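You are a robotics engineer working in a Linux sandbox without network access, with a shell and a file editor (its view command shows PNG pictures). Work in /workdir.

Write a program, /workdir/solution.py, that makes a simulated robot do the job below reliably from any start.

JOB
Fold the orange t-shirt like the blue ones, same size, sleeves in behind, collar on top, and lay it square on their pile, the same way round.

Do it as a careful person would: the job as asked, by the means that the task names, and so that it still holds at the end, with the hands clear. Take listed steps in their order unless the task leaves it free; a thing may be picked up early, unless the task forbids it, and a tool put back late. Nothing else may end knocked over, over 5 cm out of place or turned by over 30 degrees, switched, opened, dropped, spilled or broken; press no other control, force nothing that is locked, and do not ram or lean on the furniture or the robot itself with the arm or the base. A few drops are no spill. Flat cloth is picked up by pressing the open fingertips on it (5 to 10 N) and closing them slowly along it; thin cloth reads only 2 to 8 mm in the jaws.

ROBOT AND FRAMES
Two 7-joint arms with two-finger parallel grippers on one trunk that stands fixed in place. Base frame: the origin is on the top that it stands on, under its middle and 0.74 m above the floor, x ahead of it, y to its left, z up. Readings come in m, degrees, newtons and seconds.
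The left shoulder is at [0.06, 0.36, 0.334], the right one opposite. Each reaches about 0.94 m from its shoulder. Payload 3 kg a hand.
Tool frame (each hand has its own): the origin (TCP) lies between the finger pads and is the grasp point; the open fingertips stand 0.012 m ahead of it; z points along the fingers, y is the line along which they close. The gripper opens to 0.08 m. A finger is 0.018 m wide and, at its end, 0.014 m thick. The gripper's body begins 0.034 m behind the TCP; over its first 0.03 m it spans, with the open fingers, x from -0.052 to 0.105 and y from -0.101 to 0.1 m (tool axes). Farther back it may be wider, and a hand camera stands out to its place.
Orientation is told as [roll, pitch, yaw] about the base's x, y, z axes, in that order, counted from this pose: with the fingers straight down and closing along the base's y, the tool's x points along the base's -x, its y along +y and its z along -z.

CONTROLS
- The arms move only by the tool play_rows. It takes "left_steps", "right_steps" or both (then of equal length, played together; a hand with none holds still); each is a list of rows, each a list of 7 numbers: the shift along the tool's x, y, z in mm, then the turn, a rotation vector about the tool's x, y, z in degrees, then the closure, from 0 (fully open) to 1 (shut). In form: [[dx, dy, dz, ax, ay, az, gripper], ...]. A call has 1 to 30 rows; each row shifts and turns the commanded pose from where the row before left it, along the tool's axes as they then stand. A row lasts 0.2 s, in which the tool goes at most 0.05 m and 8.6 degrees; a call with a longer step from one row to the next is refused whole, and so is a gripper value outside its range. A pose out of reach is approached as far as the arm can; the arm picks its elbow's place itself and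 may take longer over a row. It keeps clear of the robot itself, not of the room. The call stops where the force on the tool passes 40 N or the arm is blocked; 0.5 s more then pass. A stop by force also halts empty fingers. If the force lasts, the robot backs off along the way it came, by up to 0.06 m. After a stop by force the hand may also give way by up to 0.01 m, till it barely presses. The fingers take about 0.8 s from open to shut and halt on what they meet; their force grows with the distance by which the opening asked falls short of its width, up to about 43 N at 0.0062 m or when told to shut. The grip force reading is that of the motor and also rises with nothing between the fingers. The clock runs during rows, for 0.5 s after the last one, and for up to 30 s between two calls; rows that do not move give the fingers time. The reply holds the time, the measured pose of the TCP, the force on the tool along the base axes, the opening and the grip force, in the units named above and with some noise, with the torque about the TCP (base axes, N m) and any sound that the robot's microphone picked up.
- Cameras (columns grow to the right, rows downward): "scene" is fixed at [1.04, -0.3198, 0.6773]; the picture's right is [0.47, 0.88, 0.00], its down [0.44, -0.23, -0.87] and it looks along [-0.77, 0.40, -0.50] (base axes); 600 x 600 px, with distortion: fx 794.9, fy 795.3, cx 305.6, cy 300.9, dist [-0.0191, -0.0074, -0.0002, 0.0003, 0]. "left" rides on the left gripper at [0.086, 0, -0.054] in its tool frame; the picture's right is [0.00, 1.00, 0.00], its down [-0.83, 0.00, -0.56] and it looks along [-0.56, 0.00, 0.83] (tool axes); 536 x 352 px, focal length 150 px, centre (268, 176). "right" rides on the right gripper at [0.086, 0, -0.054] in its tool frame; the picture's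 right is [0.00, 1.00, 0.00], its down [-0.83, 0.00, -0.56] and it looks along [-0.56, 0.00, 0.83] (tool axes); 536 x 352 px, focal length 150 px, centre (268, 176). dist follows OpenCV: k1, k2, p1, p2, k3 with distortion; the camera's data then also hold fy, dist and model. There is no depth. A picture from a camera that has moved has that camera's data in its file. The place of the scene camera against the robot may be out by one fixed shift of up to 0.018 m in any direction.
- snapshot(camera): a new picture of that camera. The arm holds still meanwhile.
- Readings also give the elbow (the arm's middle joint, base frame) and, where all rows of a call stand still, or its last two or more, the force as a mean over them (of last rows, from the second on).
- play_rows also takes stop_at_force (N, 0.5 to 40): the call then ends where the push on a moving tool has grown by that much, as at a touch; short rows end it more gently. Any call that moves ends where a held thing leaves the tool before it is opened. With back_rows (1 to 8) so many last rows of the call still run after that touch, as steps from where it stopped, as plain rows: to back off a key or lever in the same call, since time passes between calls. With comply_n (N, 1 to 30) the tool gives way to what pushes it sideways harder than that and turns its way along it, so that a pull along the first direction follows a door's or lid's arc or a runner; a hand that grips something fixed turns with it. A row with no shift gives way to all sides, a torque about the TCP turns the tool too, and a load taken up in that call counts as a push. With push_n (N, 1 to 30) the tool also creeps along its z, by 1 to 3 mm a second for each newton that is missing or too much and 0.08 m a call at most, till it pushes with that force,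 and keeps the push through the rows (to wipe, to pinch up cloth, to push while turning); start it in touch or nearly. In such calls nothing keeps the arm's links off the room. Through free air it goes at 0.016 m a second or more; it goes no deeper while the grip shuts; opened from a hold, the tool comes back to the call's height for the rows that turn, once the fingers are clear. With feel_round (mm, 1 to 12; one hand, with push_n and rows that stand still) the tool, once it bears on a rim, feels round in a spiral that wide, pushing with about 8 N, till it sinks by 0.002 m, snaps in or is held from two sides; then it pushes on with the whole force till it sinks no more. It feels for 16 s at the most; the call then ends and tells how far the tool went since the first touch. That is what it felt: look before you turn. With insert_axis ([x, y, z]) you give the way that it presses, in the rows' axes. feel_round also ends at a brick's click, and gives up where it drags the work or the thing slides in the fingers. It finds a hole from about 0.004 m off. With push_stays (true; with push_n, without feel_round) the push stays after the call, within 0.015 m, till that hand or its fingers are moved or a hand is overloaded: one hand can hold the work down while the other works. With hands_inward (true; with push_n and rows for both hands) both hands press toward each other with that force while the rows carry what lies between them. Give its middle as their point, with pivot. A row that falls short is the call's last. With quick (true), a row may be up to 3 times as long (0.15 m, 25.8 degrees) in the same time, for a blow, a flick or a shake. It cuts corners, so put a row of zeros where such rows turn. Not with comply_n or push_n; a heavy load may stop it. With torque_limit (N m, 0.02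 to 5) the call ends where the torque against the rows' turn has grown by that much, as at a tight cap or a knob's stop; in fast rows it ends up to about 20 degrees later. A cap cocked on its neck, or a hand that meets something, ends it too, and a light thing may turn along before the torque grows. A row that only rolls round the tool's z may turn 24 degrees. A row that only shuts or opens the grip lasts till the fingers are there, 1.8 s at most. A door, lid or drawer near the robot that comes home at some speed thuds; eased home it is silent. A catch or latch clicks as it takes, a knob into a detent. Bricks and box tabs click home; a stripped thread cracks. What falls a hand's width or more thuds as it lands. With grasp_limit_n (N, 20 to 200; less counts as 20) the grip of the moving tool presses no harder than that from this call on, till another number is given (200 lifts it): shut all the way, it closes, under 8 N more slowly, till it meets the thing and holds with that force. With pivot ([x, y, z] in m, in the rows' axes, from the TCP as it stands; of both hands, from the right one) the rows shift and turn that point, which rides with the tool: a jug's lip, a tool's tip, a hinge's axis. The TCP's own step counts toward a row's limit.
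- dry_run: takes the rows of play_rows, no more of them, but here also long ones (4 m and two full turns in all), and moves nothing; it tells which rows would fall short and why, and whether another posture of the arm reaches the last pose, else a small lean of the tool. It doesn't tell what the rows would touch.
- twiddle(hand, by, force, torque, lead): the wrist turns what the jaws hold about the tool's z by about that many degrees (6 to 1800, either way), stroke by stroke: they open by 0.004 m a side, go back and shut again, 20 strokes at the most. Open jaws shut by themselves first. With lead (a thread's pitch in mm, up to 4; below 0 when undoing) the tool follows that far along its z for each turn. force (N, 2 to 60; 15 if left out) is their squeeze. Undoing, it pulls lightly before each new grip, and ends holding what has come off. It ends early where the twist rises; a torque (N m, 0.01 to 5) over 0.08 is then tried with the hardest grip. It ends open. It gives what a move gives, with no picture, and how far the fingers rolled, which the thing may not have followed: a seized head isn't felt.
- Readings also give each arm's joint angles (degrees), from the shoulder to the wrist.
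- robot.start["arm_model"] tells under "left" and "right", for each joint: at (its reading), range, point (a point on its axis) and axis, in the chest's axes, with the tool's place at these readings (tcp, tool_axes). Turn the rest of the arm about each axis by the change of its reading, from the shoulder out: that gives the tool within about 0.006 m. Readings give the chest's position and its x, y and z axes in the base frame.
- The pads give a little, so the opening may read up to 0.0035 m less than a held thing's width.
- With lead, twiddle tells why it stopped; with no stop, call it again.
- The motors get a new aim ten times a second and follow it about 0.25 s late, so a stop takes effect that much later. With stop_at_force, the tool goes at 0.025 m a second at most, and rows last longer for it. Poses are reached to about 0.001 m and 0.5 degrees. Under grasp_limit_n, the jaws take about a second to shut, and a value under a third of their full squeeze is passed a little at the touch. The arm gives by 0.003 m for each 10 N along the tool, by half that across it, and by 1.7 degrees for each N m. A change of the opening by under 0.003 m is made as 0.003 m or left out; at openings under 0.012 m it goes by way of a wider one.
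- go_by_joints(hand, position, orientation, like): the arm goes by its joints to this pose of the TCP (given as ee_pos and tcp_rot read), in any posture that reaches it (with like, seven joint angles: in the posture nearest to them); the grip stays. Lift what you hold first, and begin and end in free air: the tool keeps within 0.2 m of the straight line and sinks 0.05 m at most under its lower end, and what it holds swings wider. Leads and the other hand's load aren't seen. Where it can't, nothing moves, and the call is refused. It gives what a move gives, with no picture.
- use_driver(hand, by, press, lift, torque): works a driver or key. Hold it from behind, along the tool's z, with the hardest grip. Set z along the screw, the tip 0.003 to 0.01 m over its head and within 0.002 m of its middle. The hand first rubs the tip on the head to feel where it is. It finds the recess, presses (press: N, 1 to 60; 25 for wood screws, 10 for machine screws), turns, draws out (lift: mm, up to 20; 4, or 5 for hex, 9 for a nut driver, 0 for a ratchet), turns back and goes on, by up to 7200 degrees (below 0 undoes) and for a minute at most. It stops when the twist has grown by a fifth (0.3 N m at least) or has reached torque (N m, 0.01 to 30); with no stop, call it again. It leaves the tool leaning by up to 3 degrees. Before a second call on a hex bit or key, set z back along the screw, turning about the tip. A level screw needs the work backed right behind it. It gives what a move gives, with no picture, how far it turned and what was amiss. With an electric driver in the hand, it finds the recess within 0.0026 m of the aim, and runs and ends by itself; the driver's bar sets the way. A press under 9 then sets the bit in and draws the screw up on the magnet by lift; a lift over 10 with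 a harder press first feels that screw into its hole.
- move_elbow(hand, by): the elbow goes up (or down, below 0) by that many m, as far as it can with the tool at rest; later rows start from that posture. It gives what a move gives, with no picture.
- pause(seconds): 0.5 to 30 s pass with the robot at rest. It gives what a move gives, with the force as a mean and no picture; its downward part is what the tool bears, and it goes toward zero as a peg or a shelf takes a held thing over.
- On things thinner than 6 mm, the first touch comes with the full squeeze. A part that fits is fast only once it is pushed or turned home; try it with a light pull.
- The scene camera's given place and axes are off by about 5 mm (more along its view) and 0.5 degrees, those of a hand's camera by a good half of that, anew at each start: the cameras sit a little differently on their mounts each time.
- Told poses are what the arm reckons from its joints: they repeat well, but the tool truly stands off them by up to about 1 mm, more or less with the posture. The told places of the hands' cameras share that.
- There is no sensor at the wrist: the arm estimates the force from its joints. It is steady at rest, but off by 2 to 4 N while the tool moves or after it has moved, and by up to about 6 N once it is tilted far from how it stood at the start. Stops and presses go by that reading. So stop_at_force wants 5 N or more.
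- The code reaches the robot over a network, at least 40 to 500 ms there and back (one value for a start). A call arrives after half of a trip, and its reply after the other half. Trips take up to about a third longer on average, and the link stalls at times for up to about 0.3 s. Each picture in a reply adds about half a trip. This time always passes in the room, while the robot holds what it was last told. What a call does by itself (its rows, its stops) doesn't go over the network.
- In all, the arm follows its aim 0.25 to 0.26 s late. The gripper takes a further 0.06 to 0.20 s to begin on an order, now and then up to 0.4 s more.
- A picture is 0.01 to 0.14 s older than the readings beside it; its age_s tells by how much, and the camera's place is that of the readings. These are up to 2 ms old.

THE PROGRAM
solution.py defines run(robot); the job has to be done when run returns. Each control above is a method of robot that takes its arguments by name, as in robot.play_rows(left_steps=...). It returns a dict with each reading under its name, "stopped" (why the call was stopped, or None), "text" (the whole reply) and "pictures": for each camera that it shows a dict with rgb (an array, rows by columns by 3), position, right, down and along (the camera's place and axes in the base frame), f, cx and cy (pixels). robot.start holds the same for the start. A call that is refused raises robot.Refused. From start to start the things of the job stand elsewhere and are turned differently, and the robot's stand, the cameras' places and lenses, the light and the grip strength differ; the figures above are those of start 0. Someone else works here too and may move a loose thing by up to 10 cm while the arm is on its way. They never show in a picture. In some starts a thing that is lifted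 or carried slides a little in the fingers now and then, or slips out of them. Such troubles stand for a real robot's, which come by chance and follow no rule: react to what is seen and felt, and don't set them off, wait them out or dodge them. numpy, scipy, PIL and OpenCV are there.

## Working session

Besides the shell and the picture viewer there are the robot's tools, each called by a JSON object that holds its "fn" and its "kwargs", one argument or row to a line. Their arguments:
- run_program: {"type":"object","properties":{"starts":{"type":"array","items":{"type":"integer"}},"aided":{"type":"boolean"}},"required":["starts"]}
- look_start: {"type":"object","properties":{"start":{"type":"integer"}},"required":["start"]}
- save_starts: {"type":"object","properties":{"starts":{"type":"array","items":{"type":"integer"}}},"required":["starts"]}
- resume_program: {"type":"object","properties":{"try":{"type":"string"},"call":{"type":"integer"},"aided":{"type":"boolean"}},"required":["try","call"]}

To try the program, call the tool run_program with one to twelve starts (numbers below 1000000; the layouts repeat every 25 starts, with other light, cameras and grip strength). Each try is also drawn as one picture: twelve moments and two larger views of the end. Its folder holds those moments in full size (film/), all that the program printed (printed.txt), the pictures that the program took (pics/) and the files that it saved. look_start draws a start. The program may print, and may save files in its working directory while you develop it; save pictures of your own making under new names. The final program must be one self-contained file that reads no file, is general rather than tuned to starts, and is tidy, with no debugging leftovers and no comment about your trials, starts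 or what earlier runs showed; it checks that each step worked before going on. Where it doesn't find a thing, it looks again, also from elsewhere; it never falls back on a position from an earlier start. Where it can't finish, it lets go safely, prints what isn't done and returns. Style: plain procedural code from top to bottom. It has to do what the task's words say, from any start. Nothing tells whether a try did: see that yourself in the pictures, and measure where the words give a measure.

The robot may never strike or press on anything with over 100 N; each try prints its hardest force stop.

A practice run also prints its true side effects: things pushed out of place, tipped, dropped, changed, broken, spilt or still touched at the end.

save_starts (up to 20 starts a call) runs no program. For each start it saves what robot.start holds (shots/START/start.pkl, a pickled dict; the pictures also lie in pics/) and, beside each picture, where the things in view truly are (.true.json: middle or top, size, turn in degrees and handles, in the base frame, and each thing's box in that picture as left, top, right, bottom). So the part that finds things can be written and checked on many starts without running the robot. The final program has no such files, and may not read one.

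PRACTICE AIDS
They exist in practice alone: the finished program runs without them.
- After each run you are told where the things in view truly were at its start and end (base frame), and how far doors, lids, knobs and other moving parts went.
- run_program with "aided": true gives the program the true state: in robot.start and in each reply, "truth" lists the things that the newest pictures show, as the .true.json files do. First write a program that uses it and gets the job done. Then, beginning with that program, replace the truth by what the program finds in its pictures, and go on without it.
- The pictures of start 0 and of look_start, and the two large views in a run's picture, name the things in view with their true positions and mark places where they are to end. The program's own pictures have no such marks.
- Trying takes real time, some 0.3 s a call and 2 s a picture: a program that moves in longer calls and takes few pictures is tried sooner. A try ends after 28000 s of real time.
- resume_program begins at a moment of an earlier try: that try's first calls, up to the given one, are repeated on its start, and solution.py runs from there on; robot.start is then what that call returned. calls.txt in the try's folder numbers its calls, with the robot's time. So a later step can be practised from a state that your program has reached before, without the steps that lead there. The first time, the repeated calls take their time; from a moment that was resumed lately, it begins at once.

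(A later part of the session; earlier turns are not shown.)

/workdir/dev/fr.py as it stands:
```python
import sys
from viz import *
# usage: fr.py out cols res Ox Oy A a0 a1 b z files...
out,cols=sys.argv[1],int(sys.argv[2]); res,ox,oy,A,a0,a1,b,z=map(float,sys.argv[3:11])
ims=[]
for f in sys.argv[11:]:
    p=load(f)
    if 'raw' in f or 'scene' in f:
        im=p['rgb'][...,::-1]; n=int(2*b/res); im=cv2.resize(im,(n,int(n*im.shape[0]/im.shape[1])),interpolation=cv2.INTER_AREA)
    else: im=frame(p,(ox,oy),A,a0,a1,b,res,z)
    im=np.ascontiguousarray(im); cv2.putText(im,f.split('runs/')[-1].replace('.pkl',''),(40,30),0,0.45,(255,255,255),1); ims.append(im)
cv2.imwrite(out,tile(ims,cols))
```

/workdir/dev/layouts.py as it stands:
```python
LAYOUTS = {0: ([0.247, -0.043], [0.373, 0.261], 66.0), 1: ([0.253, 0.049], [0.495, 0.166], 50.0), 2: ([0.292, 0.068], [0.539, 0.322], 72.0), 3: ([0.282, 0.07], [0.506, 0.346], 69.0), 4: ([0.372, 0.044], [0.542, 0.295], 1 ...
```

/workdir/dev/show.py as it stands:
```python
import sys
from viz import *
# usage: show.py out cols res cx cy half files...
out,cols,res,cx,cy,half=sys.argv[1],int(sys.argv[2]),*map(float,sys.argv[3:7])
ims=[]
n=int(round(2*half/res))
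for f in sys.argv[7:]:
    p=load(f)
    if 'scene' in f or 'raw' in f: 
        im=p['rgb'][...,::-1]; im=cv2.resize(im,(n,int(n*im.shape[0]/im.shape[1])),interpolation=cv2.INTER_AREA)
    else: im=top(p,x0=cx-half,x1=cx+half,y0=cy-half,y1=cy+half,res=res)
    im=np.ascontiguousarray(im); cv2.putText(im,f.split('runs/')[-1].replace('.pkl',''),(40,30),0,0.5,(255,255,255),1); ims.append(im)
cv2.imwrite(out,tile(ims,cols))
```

```bash
cd /workdir/dev; for f in e6 e7 e8 e11 e15 e17 e18 e19 e21; do echo "#### $f"; cat $f.py; done
```

```text
#### e6
def run(robot):
    begin(robot)
    i = layout(robot)
    t = orange(robot.start)
    oc = np.array(t["own_corners"])[:, :2]
    ang = heading(oc[3] - oc[2]) - heading(np.array([0.254 - 0.211, 0.055 + 0.131]))
    M = np.array([unit(ang), unit(ang + 90)]).T
    f = lambda p: oc[3] + M @ (np.array(p) - [0.254, 0.055])
    PL, PR = f([0.252, 0.070]), f([0.172, -0.150])
    RL, RR = tool(-100 + ang), tool(70 + ang)
    zp = 0.015
    move({"left": [(at(PL, 0.2), RL, 0.25), (at(PL, 0.04), RL), (at(PL, zp), RL, None, 2)], "right": [(at(PR, 0.2), RR, 0.25), (at(PR, 0.04), RR), (at(PR, zp), RR)]})
    move({h: [(None, None, 1.0)] for h in HANDS})
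    uc, d = 0.33, 0.148
    back = i in (13, 14, 10)
    path = [(-0.33, 0.42), (-0.36, 0.36), (-0.25, 0.27), (-0.02, 0.03)] if back else [(-0.08, 0.42), (0.0, 0.36), (-0.1, 0.27), (-0.35, 0.03)]
    move({"left": [(at(PL, 0.2), None), W("left", uv(uc + 0.11, -0.2), 0.42, -135)] + [W("left", uv(uc + d, v), z, -135) for v, z in path[:1]],
          "right": [(at(PR, 0.2), None), W("right", uv(uc - 0.11, -0.2), 0.42, 45)] + [W("right", uv(uc - d, v), z, 45) for v, z in path[:1]]}, hold=3)
    snap("scene", "taut")
    move({"left": [W("left", uv(uc + d, v), z, -135) for v, z in path], "right": [W("right", uv(uc - d, v), z, 45) for v, z in path]}, step=0.035)
    v = path[-1][0]
    move({h: [(None, None, 0.4)] for h in HANDS})
    move({"left": [W("left", uv(uc + d + 0.02, v), 0.12, -135), W("left", [0.45, 0.45], 0.35, -90)], "right": [W("right", uv(uc - d - 0.02, v), 0.12, 45), ([0.33, 0.05, 0.36], tool(45, 30), 0)]})
    snap("right", "flat"); snap("scene", "flat")
#### e7
def run(robot):
    begin(robot)
    pinch({"left": ([0.445, 0.228], -150), "right": ([0.188, 0.150], 20)})
    uc, d = 0.36, 0.137
    path = [(-0.08, 0.42), (0.02, 0.36), (-0.08, 0.27), (-0.34, 0.02)]
    up = [(-0.1, 0.25), (-0.15, 0.44)]
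    move({"left": [W("left", uv(uc + d, v), z, -135) for v, z in up], "right": [W("right", uv(uc - d, v), z, 45) for v, z in up]}, hold=3)
    snap("scene", "taut")
    move({"left": [W("left", uv(uc + d, v), z, -135) for v, z in path], "right": [W("right", uv(uc - d, v), z, 45) for v, z in path]}, step=0.035)
    release(HANDS)
    look(uv(uc, -0.17), "flat")
#### e8
def run(robot):
    begin(robot)
    uc, d = 0.38, 0.139
    if variant() % 2:
        lay(uv(uc, -0.34), -45, 45, d, 0.40)
    else:
        lay(uv(uc + 0.04, -0.34) + 0.0 * unit(0), -45, 45, d, 0.42)
    release(HANDS)
    look(uv(uc, -0.15), "flat")
#### e11
def run(robot):
    begin(robot)
    O, A = np.array([0.5375, 0.0025]), 132
    P = lambda a, b: O + a * unit(A) + b * unit(A - 90)
    up(0.2, ["left"])
    elbow("left"); elbow("right")
    move({"right": [W("right", [0.45, -0.1], 0.25, 90)]})
    try:
        goto("left", *W("left", [0.42, 0.25], 0.22, -60)[:2])
    except robot.Refused as e:
        log("refused", e)
    for s in (-1, 1):
        spots = {"left": (P(0.308, s * 0.215), A - 180), "right": (P(0.028, s * 0.135), A)}
        pinch(spots, width=0.04)
        fold(spots, P(0, s * 0.094), A + s * 90)
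        snap("right", "raw_fold")
        release(HANDS, 0.04)
        over(P(0.22, 0), "side")
#### e15
def run(robot):
    begin(robot)
    O, A = np.array([0.5375, 0.0025]), 132
    P = lambda a, b: O + a * unit(A) + b * unit(A - 90)
    move({"left": [W("left", [0.55, 0.55], 0.35, -90)]})
    c = P(0.325, 0)
    press({"right": (c, tool(222))}, 0.08, z=0.019, want=2.0, shut=False)
    z = S["cmd"]["right"][0][2]
    move({"right": [(at(P(0.325 - 0.15 * t, 0), z), tool(222 - 90 * t)) for t in (0.5, 1)]}, step=0.02)
    snap("right", "raw_mid")
    move({"right": [(None, tool(222 - 90 * t)) for t in (1.5, 2)]}, step=0.02)
    over(P(0.175, 0), "turn")
#### e17
def run(robot):
    begin(robot)
    O, A = np.array([0.5375, 0.0025]), 132
    P = lambda a, b: O + a * unit(A) + b * unit(A - 90)
    AB = lambda Q: np.c_[(Q - O) @ unit(A), (Q - O) @ unit(A - 90)]
    ab = AB(outline(snap("right", "strip"), 0.01))
    low = ab[ab[:, 0] < 0.05]
    bl, br = low[:, 1].max() - 0.022, low[:, 1].min() + 0.022
    al, ar = [low[np.abs(low[:, 1] - b) < 0.008, 0].min() + 0.003 for b in (bl, br)]
    log(bl, br, al, ar, ab[:, 0].max())
    RL, RR = tool(A - 270, -6), tool(A - 90, -6)
    spots = {"left": (P(al, bl), RL), "right": (P(ar, br), RR)}
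    move({h: [(at(p, 0.2) + (0.04 if h == "left" else -0.04) * at(unit(A - 90), 0), R)] for h, (p, R) in spots.items()})
    press(spots, 0.05, z=0.011)
    def both(path, **kw):
        move({"left": [(at(P(a, bl), z), None) for a, z in path], "right": [(at(P(a, br), z), None) for a, z in path]}, **kw)
    both([(-0.01, 0.1), (-0.02, 0.2)], step=0.035, hold=1)
    tops = [AB(outline(snap(h, "raw_up"), 0.008))[:, 0].max() for h in HANDS]
    log("tops", tops)
    e = np.mean(tops) - 0.04
    both([(0.08, 0.185), (e - 0.09, 0.125), (e - 0.025, 0.065), (e, 0.035)], step=0.03)
    snap("right", "raw_down")
    release(HANDS, 0.04)
    pic = over(P(0.18, 0), "half")
    log("rect", rect(outline(pic, 0.015), A))
#### e18
def run(robot):
    begin(robot)
    O, A = np.array([0.5375, 0.0025]), 132
    P = lambda a, b: O + a * unit(A) + b * unit(A - 90)
    AB = lambda Q: np.c_[(Q - O) @ unit(A), (Q - O) @ unit(A - 90)]
    bl, br = 0.0711, -0.0635
    def both(path, **kw):
        move({"left": [(at(P(a, bl), z), None) for a, z in path], "right": [(at(P(a, br), z), None) for a, z in path]}, **kw)
    tops = [AB(outline(snap(h, "raw_up"), 0.008))[:, 0].max() for h in HANDS]
    log("tops", tops)
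    e = np.mean(tops) - 0.04
    both([(0.08, 0.185), (e - 0.09, 0.125), (e - 0.025, 0.065), (e, 0.035)], step=0.03)
    snap("right", "raw_down")
    release(HANDS, 0.04)
    pic = over(P(0.18, 0), "half")
    log("rect", rect(outline(pic, 0.015), A))
#### e19
def run(robot):
    begin(robot)
    C, A = np.array([0.403, 0.146]), 125
    P = lambda a, b: C + a * unit(A) + b * unit(A - 90)
    RL, RR = tool(A - 270, -6), tool(A - 90, -6)
    s = -1 if variant() % 2 else 1
    a0 = -0.103 if s < 0 else 0.082
    b = 0.068
    spots = {"left": (P(a0, b), RL), "right": (P(a0, -b), RR)}
    move({h: [(at(p, 0.2) + (0.04 if h == "left" else -0.04) * at(unit(A - 90), 0), R)] for h, (p, R) in spots.items()})
    press(spots, 0.06, z=0.012)
    snap("left", "raw_pinch")
    def both(path, **kw):
        move({"left": [(at(P(a, b + 0.002), z), None) for a, z in path], "right": [(at(P(a, -b - 0.002), z), None) for a, z in path]}, **kw)
    both([(a0, 0.08), (a0 * 0.5, 0.17), (a0 * 0.5, 0.27), (s * 0.14, 0.27)], step=0.045, hold=2)
    snap("scene", "hang")
    both([(s * 0.125, 0.23), (s * 0.08, 0.18), (-s * 0.07, 0.055), (-s * 0.11, 0.03)], step=0.035)
    snap("left", "raw_laid")
    release(HANDS, 0.04)
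    pic = over(C, "flip", 0.33)
    log("rect", rect(outline(pic, 0.015), A))
#### e21
def run(robot):
    begin(robot)
    move({"left": [([0.53, 0.32, 0.36], tool(-90, 8), 0)], "right": [(at(uv(0.30, -0.15), 0.42), tool(45, 20), 0)]})
    snap("right", "a"); snap("left", "a")
```

```bash
cd /workdir; python3 dev/show.py my/s28a.png 4 0.0025 0.35 0.12 0.5 runs/028_start{0,7,18,4}/v001_right_a.pkl runs/028_start{0,7,18,4}/v002_left_a.pkl; ls runs shots | head -120
```

```text
runs:
002_start1
004_start0
005_start0
006_start0
007_start1
007_start12
007_start16
007_start18
007_start2
007_start21
007_start4
007_start7
008_start10
008_start13
008_start14
008_start2
008_start4
008_start7
009_start10
009_start13
009_start15
009_start7
010_start7
011_start7
012_start7
013_start7
014_start13
014_start7
015_start7
016_start7
017_start7
018_start7
019_start7
020_start7
021_start7
022_start7
023_start7
024_start7
025_start7
026_start7
027_start7
028_start0
028_start1
028_start10
028_start12
028_start15
028_start16
028_start17
028_start18
028_start22
028_start4
028_start7
028_start8

shots:
0
1
10
11
12
13
14
15
16
17
18
19
2
20
21
22
23
24
3
4
5
6
7
8
9
```

View /workdir/my/s28a.png

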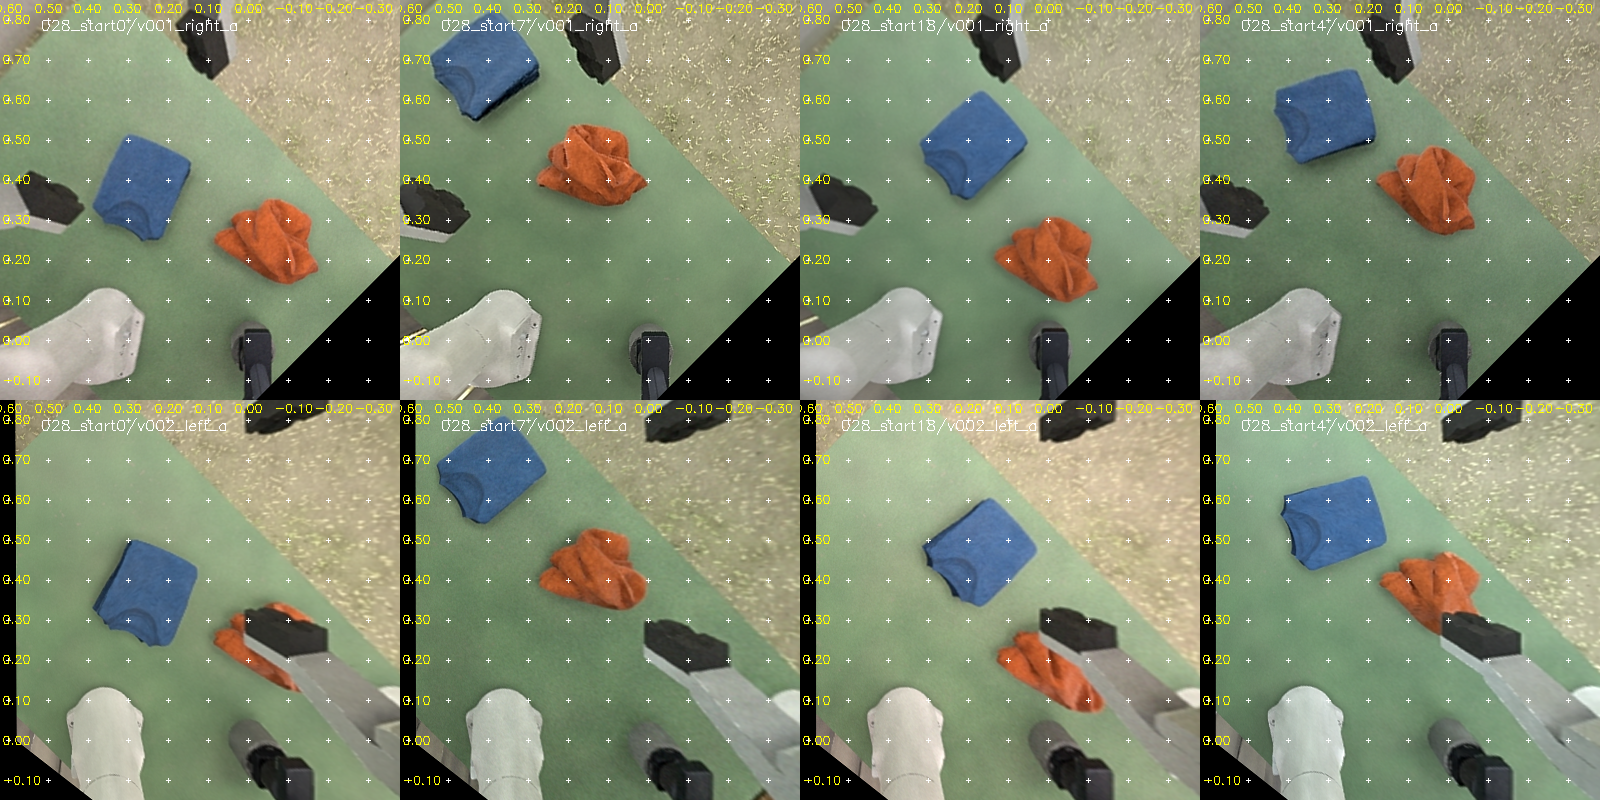

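View /workdir/start0/pics/000_scene.png

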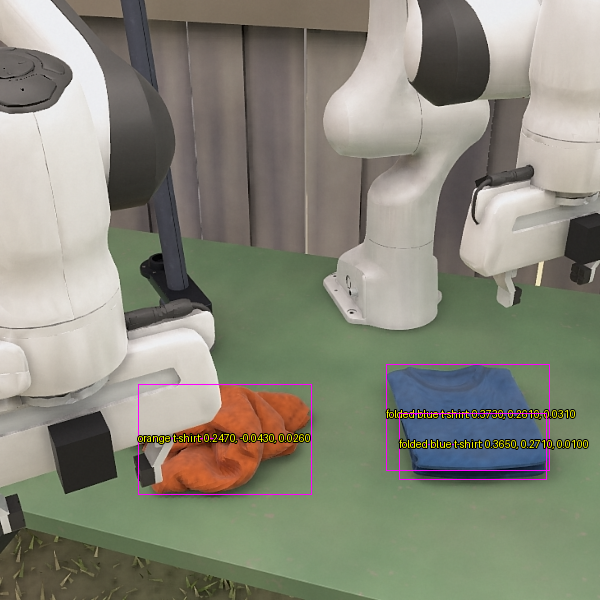

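```bash
cd /workdir; ls runs/00[789]_*/*.pkl runs/01[0-6]_*/*.pkl runs/02[345]*/*.pkl | tr '\n' ' '
```

```text
runs/007_start1/v001_left_.pkl runs/007_start1/v002_right_.pkl runs/007_start12/v001_left_.pkl runs/007_start12/v002_right_.pkl runs/007_start16/v001_left_.pkl runs/007_start16/v002_right_.pkl runs/007_start18/v001_left_.pkl runs/007_start18/v002_right_.pkl runs/007_start2/v001_left_.pkl runs/007_start2/v002_right_.pkl runs/007_start21/v001_left_.pkl runs/007_start21/v002_right_.pkl runs/007_start4/v001_left_.pkl runs/007_start4/v002_right_.pkl runs/007_start7/v001_left_.pkl runs/007_start7/v002_right_.pkl runs/008_start10/v001_left_held.pkl runs/008_start10/v002_right_held.pkl runs/008_start10/v003_scene_up.pkl runs/008_start10/v004_scene_taut.pkl runs/008_start10/v005_left_taut.pkl runs/008_start10/v006_right_flat.pkl runs/008_start10/v007_scene_flat.pkl runs/008_start13/v001_left_held.pkl runs/008_start13/v002_right_held.pkl runs/008_start13/v003_scene_up.pkl runs/008_start13/v004_scene_taut.pkl runs/008_start13/v005_left_taut.pkl runs/008_start13/v006_right_flat.pkl runs/008_start13/v007_scene_flat.pkl runs/008_start14/v001_left_held.pkl runs/008_start14/v002_right_held.pkl runs/008_start14/v003_scene_up.pkl runs/008_start14/v004_scene_taut.pkl runs/008_start14/v005_left_taut.pkl runs/008_start14/v006_right_flat.pkl runs/008_start14/v007_scene_flat.pkl runs/008_start2/v001_left_held.pkl runs/008_start2/v002_right_held.pkl runs/008_start2/v003_scene_up.pkl runs/008_start2/v004_scene_taut.pkl runs/008_start2/v005_left_taut.pkl runs/008_start2/v006_right_flat.pkl runs/008_start2/v007_scene_flat.pkl runs/008_start4/v001_left_held.pkl runs/008_start4/v002_right_held.pkl runs/008_start4/v003_scene_up.pkl runs/008_start4/v004_scene_taut.pkl runs/008_start4/v005_left_taut.pkl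 runs/008_start4/v006_right_flat.pkl runs/008_start4/v007_scene_flat.pkl runs/008_start7/v001_left_held.pkl runs/008_start7/v002_right_held.pkl runs/008_start7/v003_scene_up.pkl runs/008_start7/v004_scene_taut.pkl runs/008_start7/v005_left_taut.pkl runs/008_start7/v006_right_flat.pkl runs/008_start7/v007_scene_flat.pkl runs/009_start10/v001_scene_taut.pkl runs/009_start10/v002_right_flat.pkl runs/009_start10/v003_scene_flat.pkl runs/009_start13/v001_scene_taut.pkl runs/009_start13/v002_right_flat.pkl runs/009_start13/v003_scene_flat.pkl runs/009_start15/v001_scene_taut.pkl runs/009_start15/v002_right_flat.pkl runs/009_start15/v003_scene_flat.pkl runs/009_start7/v001_scene_taut.pkl runs/009_start7/v002_right_flat.pkl runs/009_start7/v003_scene_flat.pkl runs/010_start7/v001_scene_taut.pkl runs/010_start7/v002_right_flat.pkl runs/011_start7/v001_right_flat.pkl runs/012_start7/v001_right_flat.pkl runs/013_start7/v001_right_flat.pkl runs/013_start7/v002_left_raw_pinch.pkl runs/013_start7/v003_right_raw_pinch.pkl runs/013_start7/v004_left_raw_fold.pkl runs/013_start7/v005_right_raw_fold.pkl runs/013_start7/v006_right_side1.pkl runs/014_start13/rec.pkl runs/014_start7/rec.pkl runs/016_start7/v001_right_raw_fold.pkl runs/016_start7/v002_right_side.pkl runs/016_start7/v003_right_raw_fold.pkl runs/016_start7/v004_right_side.pkl runs/023_start7/v001_right_strip.pkl runs/023_start7/v002_left_raw_up.pkl runs/023_start7/v003_right_raw_up.pkl runs/024_start7/v001_left_raw_up.pkl runs/024_start7/v002_right_raw_up.pkl runs/024_start7/v003_right_raw_down.pkl runs/024_start7/v004_right_half.pkl runs/025_start7/v001_left_raw_pinch.pkl runs/025_start7/v002_scene_hang.pkl runs/025_start7/v003_left_raw_laid.pkl runs/025_start7/v004_right_flip.pkl 
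```

```bash
cd /workdir; python3 dev/show.py my/op1res.png 4 0.002 0.38 0.1 0.4 runs/008_start{2,4,7,10,13,14}/v006_right_flat.pkl runs/009_start{7,10,13,15}/v002_right_flat.pkl runs/011_start7/v001_right_flat.pkl runs/012_start7/v001_right_flat.pkl; cat dev/e5.py
```

```text
def run(robot):
    begin(robot)
    i = layout(robot)
    t = orange(robot.start)
    oc = np.array(t["own_corners"])[:, :2]
    ang = heading(oc[3] - oc[2]) - heading(np.array([0.254 - 0.211, 0.055 + 0.131]))
    M = np.array([unit(ang), unit(ang + 90)]).T
    f = lambda p: oc[3] + M @ (np.array(p) - [0.254, 0.055])
    PL, PR = f([0.252, 0.062]), f([0.172, -0.150])
    zp, n = {7: (0.0125, 5), 13: (0.0135, 5), 4: (0.0125, 2), 14: (0.0115, 8), 2: (0.015, 3), 10: (0.017, 3)}[i]
    RL, RR = tool(-100 + ang), tool(70 + ang)
    g = 0.25
    move({"left": [(at(PL, 0.2), RL, g), (at(PL, 0.04), RL), (at(PL, zp), RL, None, 2), (None, None, None, 1)], "right": [(at(PR, 0.2), RR, g), (at(PR, 0.04), RR), (at(PR, zp), RR), (None,)]})
    move({h: [(None, None, 1.0, n), (None, None, None, 2)] for h in HANDS})
    snap("left", "held"); snap("right", "held")
    c = np.array([0.33, 0.05])
    RL, RR = tool(-90), tool(90)
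    move({"left": [(at(PL, 0.2), None), (at(c + [0, 0.11], 0.45), RL)], "right": [(at(PR, 0.2), None), (at(c - [0, 0.11], 0.45), RR)]})
    snap("scene", "up")
    for d in np.arange(0.12, 0.18, 0.007):
        move({"left": [(at(c + [0, d], 0.45), RL)], "right": [(at(c - [0, d], 0.45), RR)]}, hold=2)
        r = S["last"]
        if r["right_wrist_force"][1] - r["left_wrist_force"][1] > 8: break
    snap("scene", "taut"); snap("left", "taut")
    d -= 0.004
    path = [(0.16, 0.42), (0.16, 0.33), (0.30, 0.23), (0.50, 0.03)] if i in (7, 13, 14) else [(0.48, 0.42), (0.48, 0.33), (0.36, 0.23), (0.17, 0.03)]
    move({"left": [([x, c[1] + d, z], RL) for x, z in path], "right": [([x, c[1] - d, z], RR) for x, z in path]}, step=0.035)
    x = path[-1][0]
    move({"left": [(None, None, 0.4, 3), ([x, c[1] + d + 0.02, 0.12], RL), ([0.3, 0.45, 0.35], tool(-30))], "right": [(None, None, 0.4, 3), ([x, c[1] - d - 0.02, 0.12], RR), ([0.3, 0.05, 0.40], tool(30, 25), 0)]})
    snap("right", "flat"); snap("scene", "flat")
```

View /workdir/my/op1res.png

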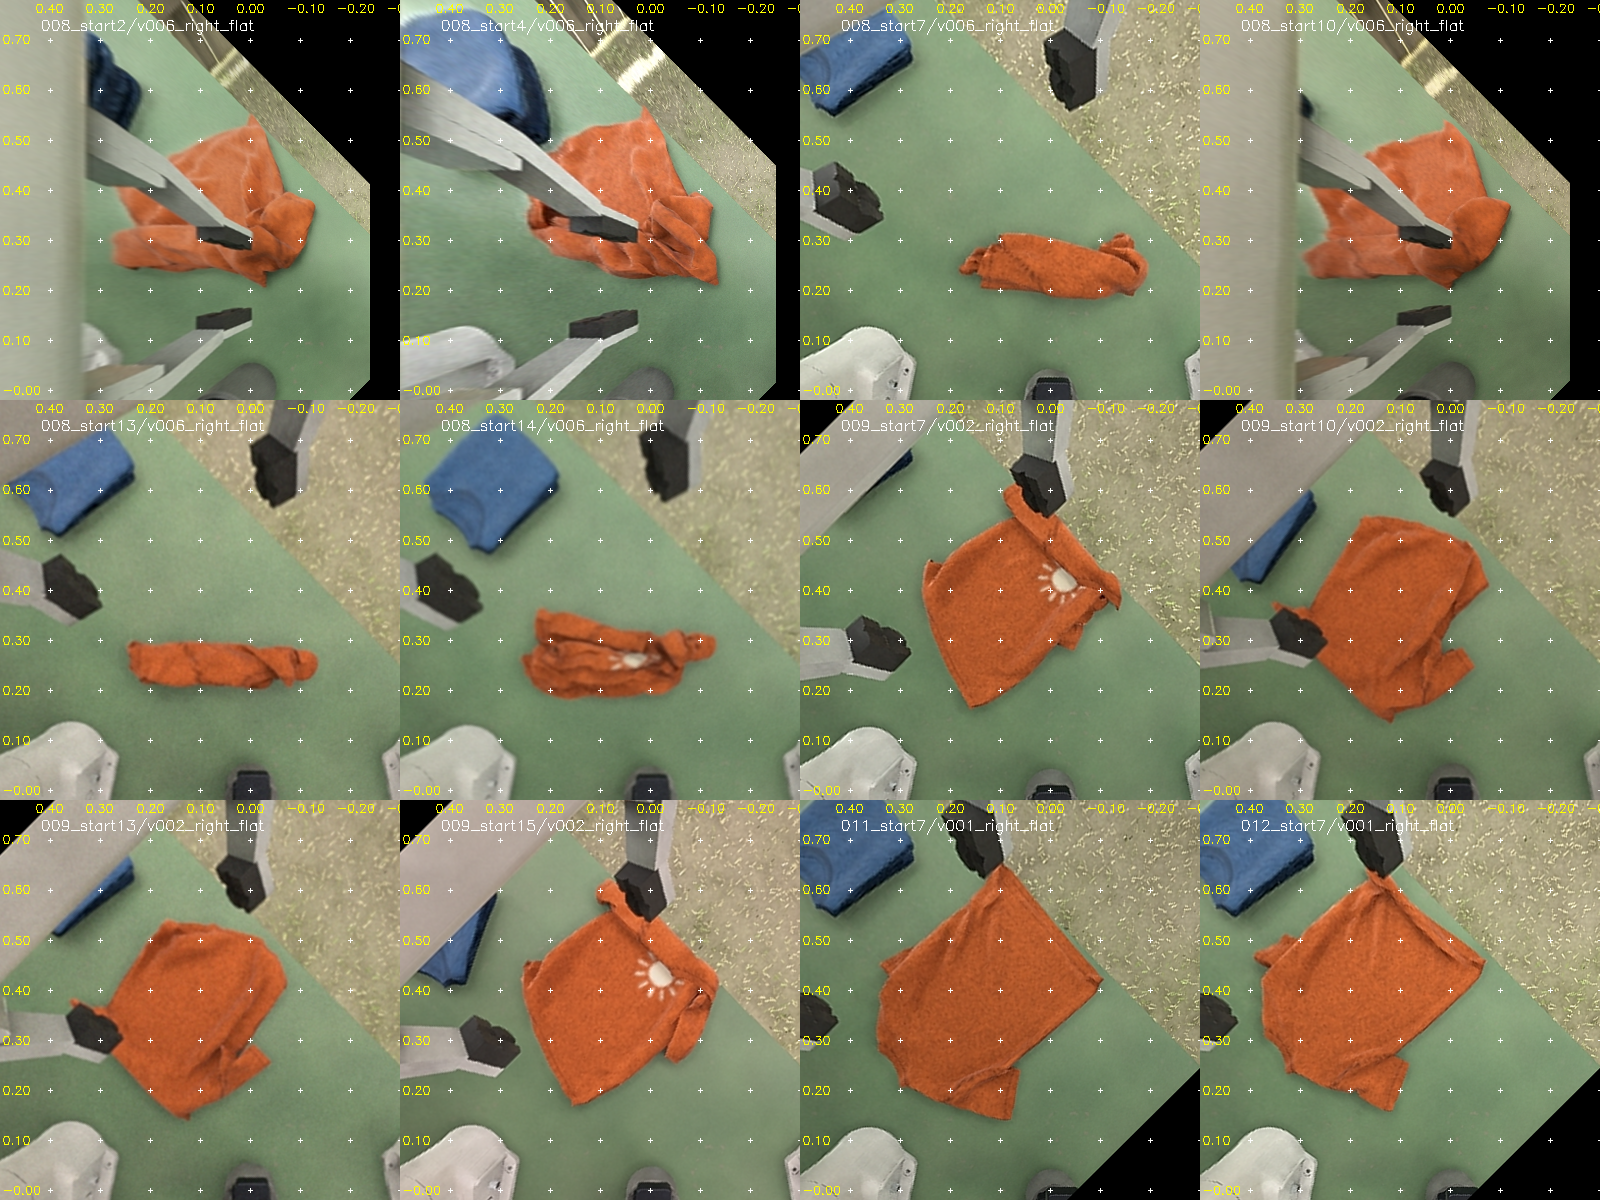

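```bash
cd /workdir; cat dev/place.py; ls my | tr '\n' ' '; cat shots/0/pics/*scene*.true.json 2>/dev/null | head -c 2500; ls shots/0 shots/0/pics
```

```text
import numpy as np, cv2
from layouts import LAYOUTS
from scipy import ndimage as ni
from viz import unit, tile
half=np.array([(0,0.152),(0.25,0.152),(0.245,0.182),(0.32,0.241),(0.395,0.135),(0.435,0.047),(0.418,0)])
poly=np.vstack([half,half[::-1][1:]*[1,-1]])
def dense(p,s=0.02):
    o=[]
    for a,b in zip(p,np.roll(p,-1,0)):
        n=max(1,int(np.linalg.norm(b-a)/s)); o+=[a+(b-a)*k/n for k in range(n)]
    return np.array(o)
D=dense(poly)
res=0.005
xs=np.arange(-0.3,1.0,res); ys=np.arange(-0.6,0.9,res)
X,Y=np.meshgrid(xs,ys,indexing='ij')
ims=[]
for i in (0,8,1,11,18,21,22,6,4,12,16,19):
    _,c,yaw=LAYOUTS[i]
    d=np.stack([X-c[0],Y-c[1]],-1)
    pile=(abs(d@unit(yaw))<0.10)&(abs(d@unit(yaw+90))<0.122)
    obs=pile|(X-Y>0.53)|(np.hypot(X,Y)<0.048)|(np.hypot(X-0.06,abs(Y)-0.36)<0.075)|((X<0.06)&(abs(abs(Y)-0.36)<0.09))|(X<0)
    sd=(ni.distance_transform_edt(~obs)-ni.distance_transform_edt(obs))*res
    out=[]
    for A in range(0,360,5):
        pts=(D[:,:1]-0.22)*unit(A)+D[:,1:]*unit(A-90)
        cx,cy=np.meshgrid(np.arange(0.15,0.5,0.01),np.arange(-0.2,0.25,0.01),indexing='ij')
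        P=np.stack([cx,cy],-1)[:,:,None]+pts
        m=ni.map_coordinates(sd,[(P[...,0]+0.3)/res,(P[...,1]+0.6)/res],order=1).min(-1)
        k=np.unravel_index(m.argmax(),m.shape); out.append((m.max(),A,cx[k],cy[k]))
    o=np.array(out)
    loc=[r for j,r in enumerate(out) if r[0]>=max(out[(j+k)%72][0] for k in range(-4,5))]
    loc.sort(reverse=True)
    print(i,[(round(r[0]*1000),r[1],round(r[2],2),round(r[3],2)) for r in np.array(loc[:5]).tolist()])
    im=np.where(obs[...,None],np.uint8([90,90,90]),np.uint8([200,230,200]))
    im=cv2.resize(im,None,fx=2,fy=2,interpolation=0)
    for r,col in zip(loc[:2],((0,0,255),(255,0,0))):
        P=np.array(r[2:])+(poly[:,:1]-0.22)*unit(r[1])+poly[:,1:]*unit(r[1]-90)
        cv2.polylines(im,[np.int32(np.stack([(P[:,1]+0.6)/res*2,(P[:,0]+0.3)/res*2],-1))],True,col,1)
    im=np.ascontiguousarray(im[100:400,60:440][::-1,::-1]); cv2.putText(im,str(i),(10,30),0,1,(255,0,255),2); ims.append(im)
cv2.imwrite('../my/b.png',tile(ims,4))
a.png b.png op1res.png s28a.png scenes1.png scenes2.png {"time_s": 0.0, "things": [{"name": "orange t-shirt", "centre": [0.247, -0.043, 0.026], "corners": [[0.145, -0.094, 0.008], [0.298, -0.148, 0.005], [0.347, -0.034, 0.031], [0.244, 0.092, 0.007]], "top_z": 0.073, "own_corners": [[0.24, -0.026, 0.001], [0.221, -0.09, 0.001], [0.211, -0.131, 0.005], [0.254, 0.055, 0.001]], "lies_open": 0.24, "neck": [0.164, -0.123, 0.001], "box": [138, 384, 311, 494]}, {"name": "folded blue t-shirt", "centre": [0.373, 0.261, 0.031], "size": [0.189, 0.229, 0.021], "yaw": 66.0, "tilt": 0, "foot_top_z": [0.021, 0.042], "box": [386, 364, 549, 470]}, {"name": "folded blue t-shirt", "centre": [0.365, 0.271, 0.01], "size": [0.189, 0.229, 0.021], "yaw": 63.0, "tilt": 0, "foot_top_z": [-0.002, 0.022], "box": [399, 413, 546, 479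]}]}shots/0:
pics
start.pkl

shots/0/pics:
000_left.json
000_left.png
000_left.true.json
000_right.json
000_right.png
000_right.true.json
000_scene.json
000_scene.png
000_scene.true.json
```

```bash
cd /workdir/dev; python3 place.py
```

```text
0 [(43, 335.0, 0.4, 0.24), (30, 65.0, 0.36, 0.23), (27, 245.0, 0.36, 0.24), (26, 160.0, 0.36, 0.24)]
8 [(42, 135.0, 0.37, 0.23), (35, 315.0, 0.39, 0.22), (29, 35.0, 0.32, 0.23), (12, 215.0, 0.37, 0.24)]
1 [(8, 285.0, 0.21, 0.02), (6, 135.0, 0.43, 0.22), (-4, 350.0, 0.44, 0.23), (-8, 70.0, 0.21, 0.0), (-18, 210.0, 0.39, 0.14)]
11 [(27, 135.0, 0.42, 0.24), (17, 315.0, 0.44, 0.24), (4, 210.0, 0.4, 0.17), (-3, 70.0, 0.22, 0.02)]
18 [(20, 135.0, 0.42, 0.23), (13, 305.0, 0.43, 0.23), (-5, 210.0, 0.38, 0.15), (-8, 70.0, 0.21, 0.0)]
21 [(31, 340.0, 0.42, 0.24), (27, 135.0, 0.42, 0.24), (14, 60.0, 0.45, 0.24), (6, 210.0, 0.43, 0.2)]
22 [(19, 350.0, 0.41, 0.22), (18, 315.0, 0.41, 0.21), (18, 135.0, 0.41, 0.22), (10, 285.0, 0.43, 0.23), (8, 65.0, 0.45, 0.24)]
6 [(29, 295.0, 0.26, 0.08), (21, 215.0, 0.42, 0.24), (13, 75.0, 0.24, 0.07), (5, 145.0, 0.28, 0.1), (-5, 15.0, 0.25, 0.09)]
4 [(32, 290.0, 0.25, 0.07), (18, 130.0, 0.27, 0.14), (15, 200.0, 0.26, 0.08), (13, 80.0, 0.23, 0.08), (9, 15.0, 0.26, 0.11)]
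12 [(32, 290.0, 0.25, 0.07), (10, 70.0, 0.24, 0.05), (5, 140.0, 0.28, 0.09), (-6, 210.0, 0.26, 0.03), (-11, 15.0, 0.25, 0.08)]
16 [(33, 300.0, 0.27, 0.1), (25, 125.0, 0.28, 0.13), (15, 80.0, 0.23, 0.08), (12, 210.0, 0.27, 0.05), (6, 10.0, 0.26, 0.1)]
19 [(32, 290.0, 0.25, 0.07), (18, 80.0, 0.24, 0.09), (15, 145.0, 0.28, 0.12), (11, 220.0, 0.26, 0.08), (6, 10.0, 0.26, 0.1)]
```

View /workdir/my/b.png

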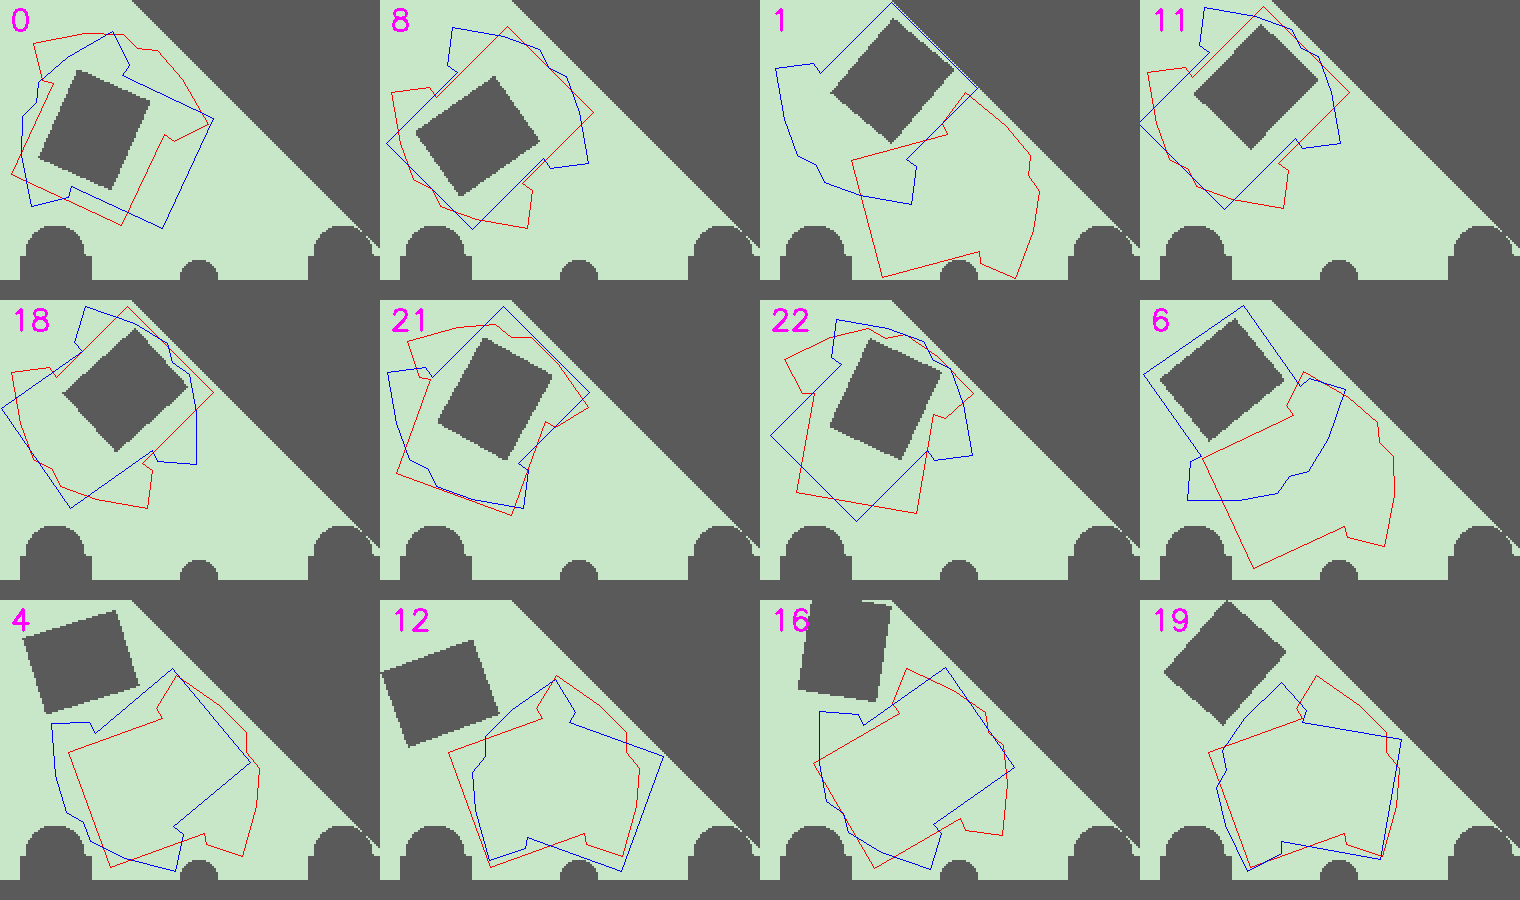

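```bash
cd /workdir; python3 dev/fr.py my/a.png 3 0.001 0.5 -0.03 135 -0.03 0.5 0.27 0.003 runs/009_start{10,13,7}/v002_right_flat.pkl runs/009_start{10,13,7}/v003_scene_flat.pkl; grep TRUTH runs/009_start{10,13,7}/log.txt | cut -c1-330
```

```text
runs/009_start10/log.txt:TRUTH taut {'top_z': 0.442, 'own_corners': [[0.578, 0.12, 0.149], [0.371, -0.025, 0.063], [0.378, -0.12, 0.24], [0.559, 0.092, 0.407]], 'lies_open': 0.17, 'neck': [0.382, -0.082, 0.407]}
runs/009_start10/log.txt:TRUTH flat {'top_z': 0.039, 'own_corners': [[0.534, 0.183, 0.012], [0.409, -0.042, 0.001], [0.262, 0.002, 0.001], [0.343, 0.322, 0.001]], 'lies_open': 0.68, 'neck': [0.173, 0.157, 0.002]}
runs/009_start10/log.txt:TRUTH flat {'top_z': 0.039, 'own_corners': [[0.534, 0.183, 0.012], [0.409, -0.042, 0.001], [0.262, 0.002, 0.001], [0.343, 0.322, 0.001]], 'lies_open': 0.68, 'neck': [0.173, 0.157, 0.002]}
runs/009_start13/log.txt:TRUTH taut {'top_z': 0.443, 'own_corners': [[0.593, 0.107, 0.151], [0.376, -0.037, 0.061], [0.396, -0.116, 0.244], [0.561, 0.093, 0.405]], 'lies_open': 0.15, 'neck': [0.383, -0.08, 0.406]}
runs/009_start13/log.txt:TRUTH flat {'top_z': 0.042, 'own_corners': [[0.52, 0.176, 0.002], [0.41, -0.04, 0.002], [0.277, -0.004, 0.002], [0.35, 0.323, 0.001]], 'lies_open': 0.67, 'neck': [0.175, 0.159, 0.002]}
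runs/009_start13/log.txt:TRUTH flat {'top_z': 0.042, 'own_corners': [[0.52, 0.176, 0.002], [0.41, -0.04, 0.002], [0.277, -0.004, 0.002], [0.35, 0.323, 0.001]], 'lies_open': 0.67, 'neck': [0.175, 0.159, 0.002]}
runs/009_start7/log.txt:TRUTH taut {'top_z': 0.443, 'own_corners': [[0.409, 0.294, 0.153], [0.207, 0.14, 0.064], [0.214, 0.058, 0.24], [0.382, 0.269, 0.407]], 'lies_open': 0.12, 'neck': [0.204, 0.094, 0.406]}
runs/009_start7/log.txt:TRUTH flat {'top_z': 0.045, 'own_corners': [[0.462, 0.241, 0.002], [0.169, 0.157, 0.003], [0.301, -0.016, 0.025], [0.568, 0.082, 0.001]], 'lies_open': 0.63, 'neck': [0.394, -0.09, 0.028]}
runs/009_start7/log.txt:TRUTH flat {'top_z': 0.045, 'own_corners': [[0.462, 0.241, 0.002], [0.169, 0.157, 0.003], [0.301, -0.016, 0.025], [0.568, 0.082, 0.001]], 'lies_open': 0.63, 'neck': [0.394, -0.09, 0.028]}
```

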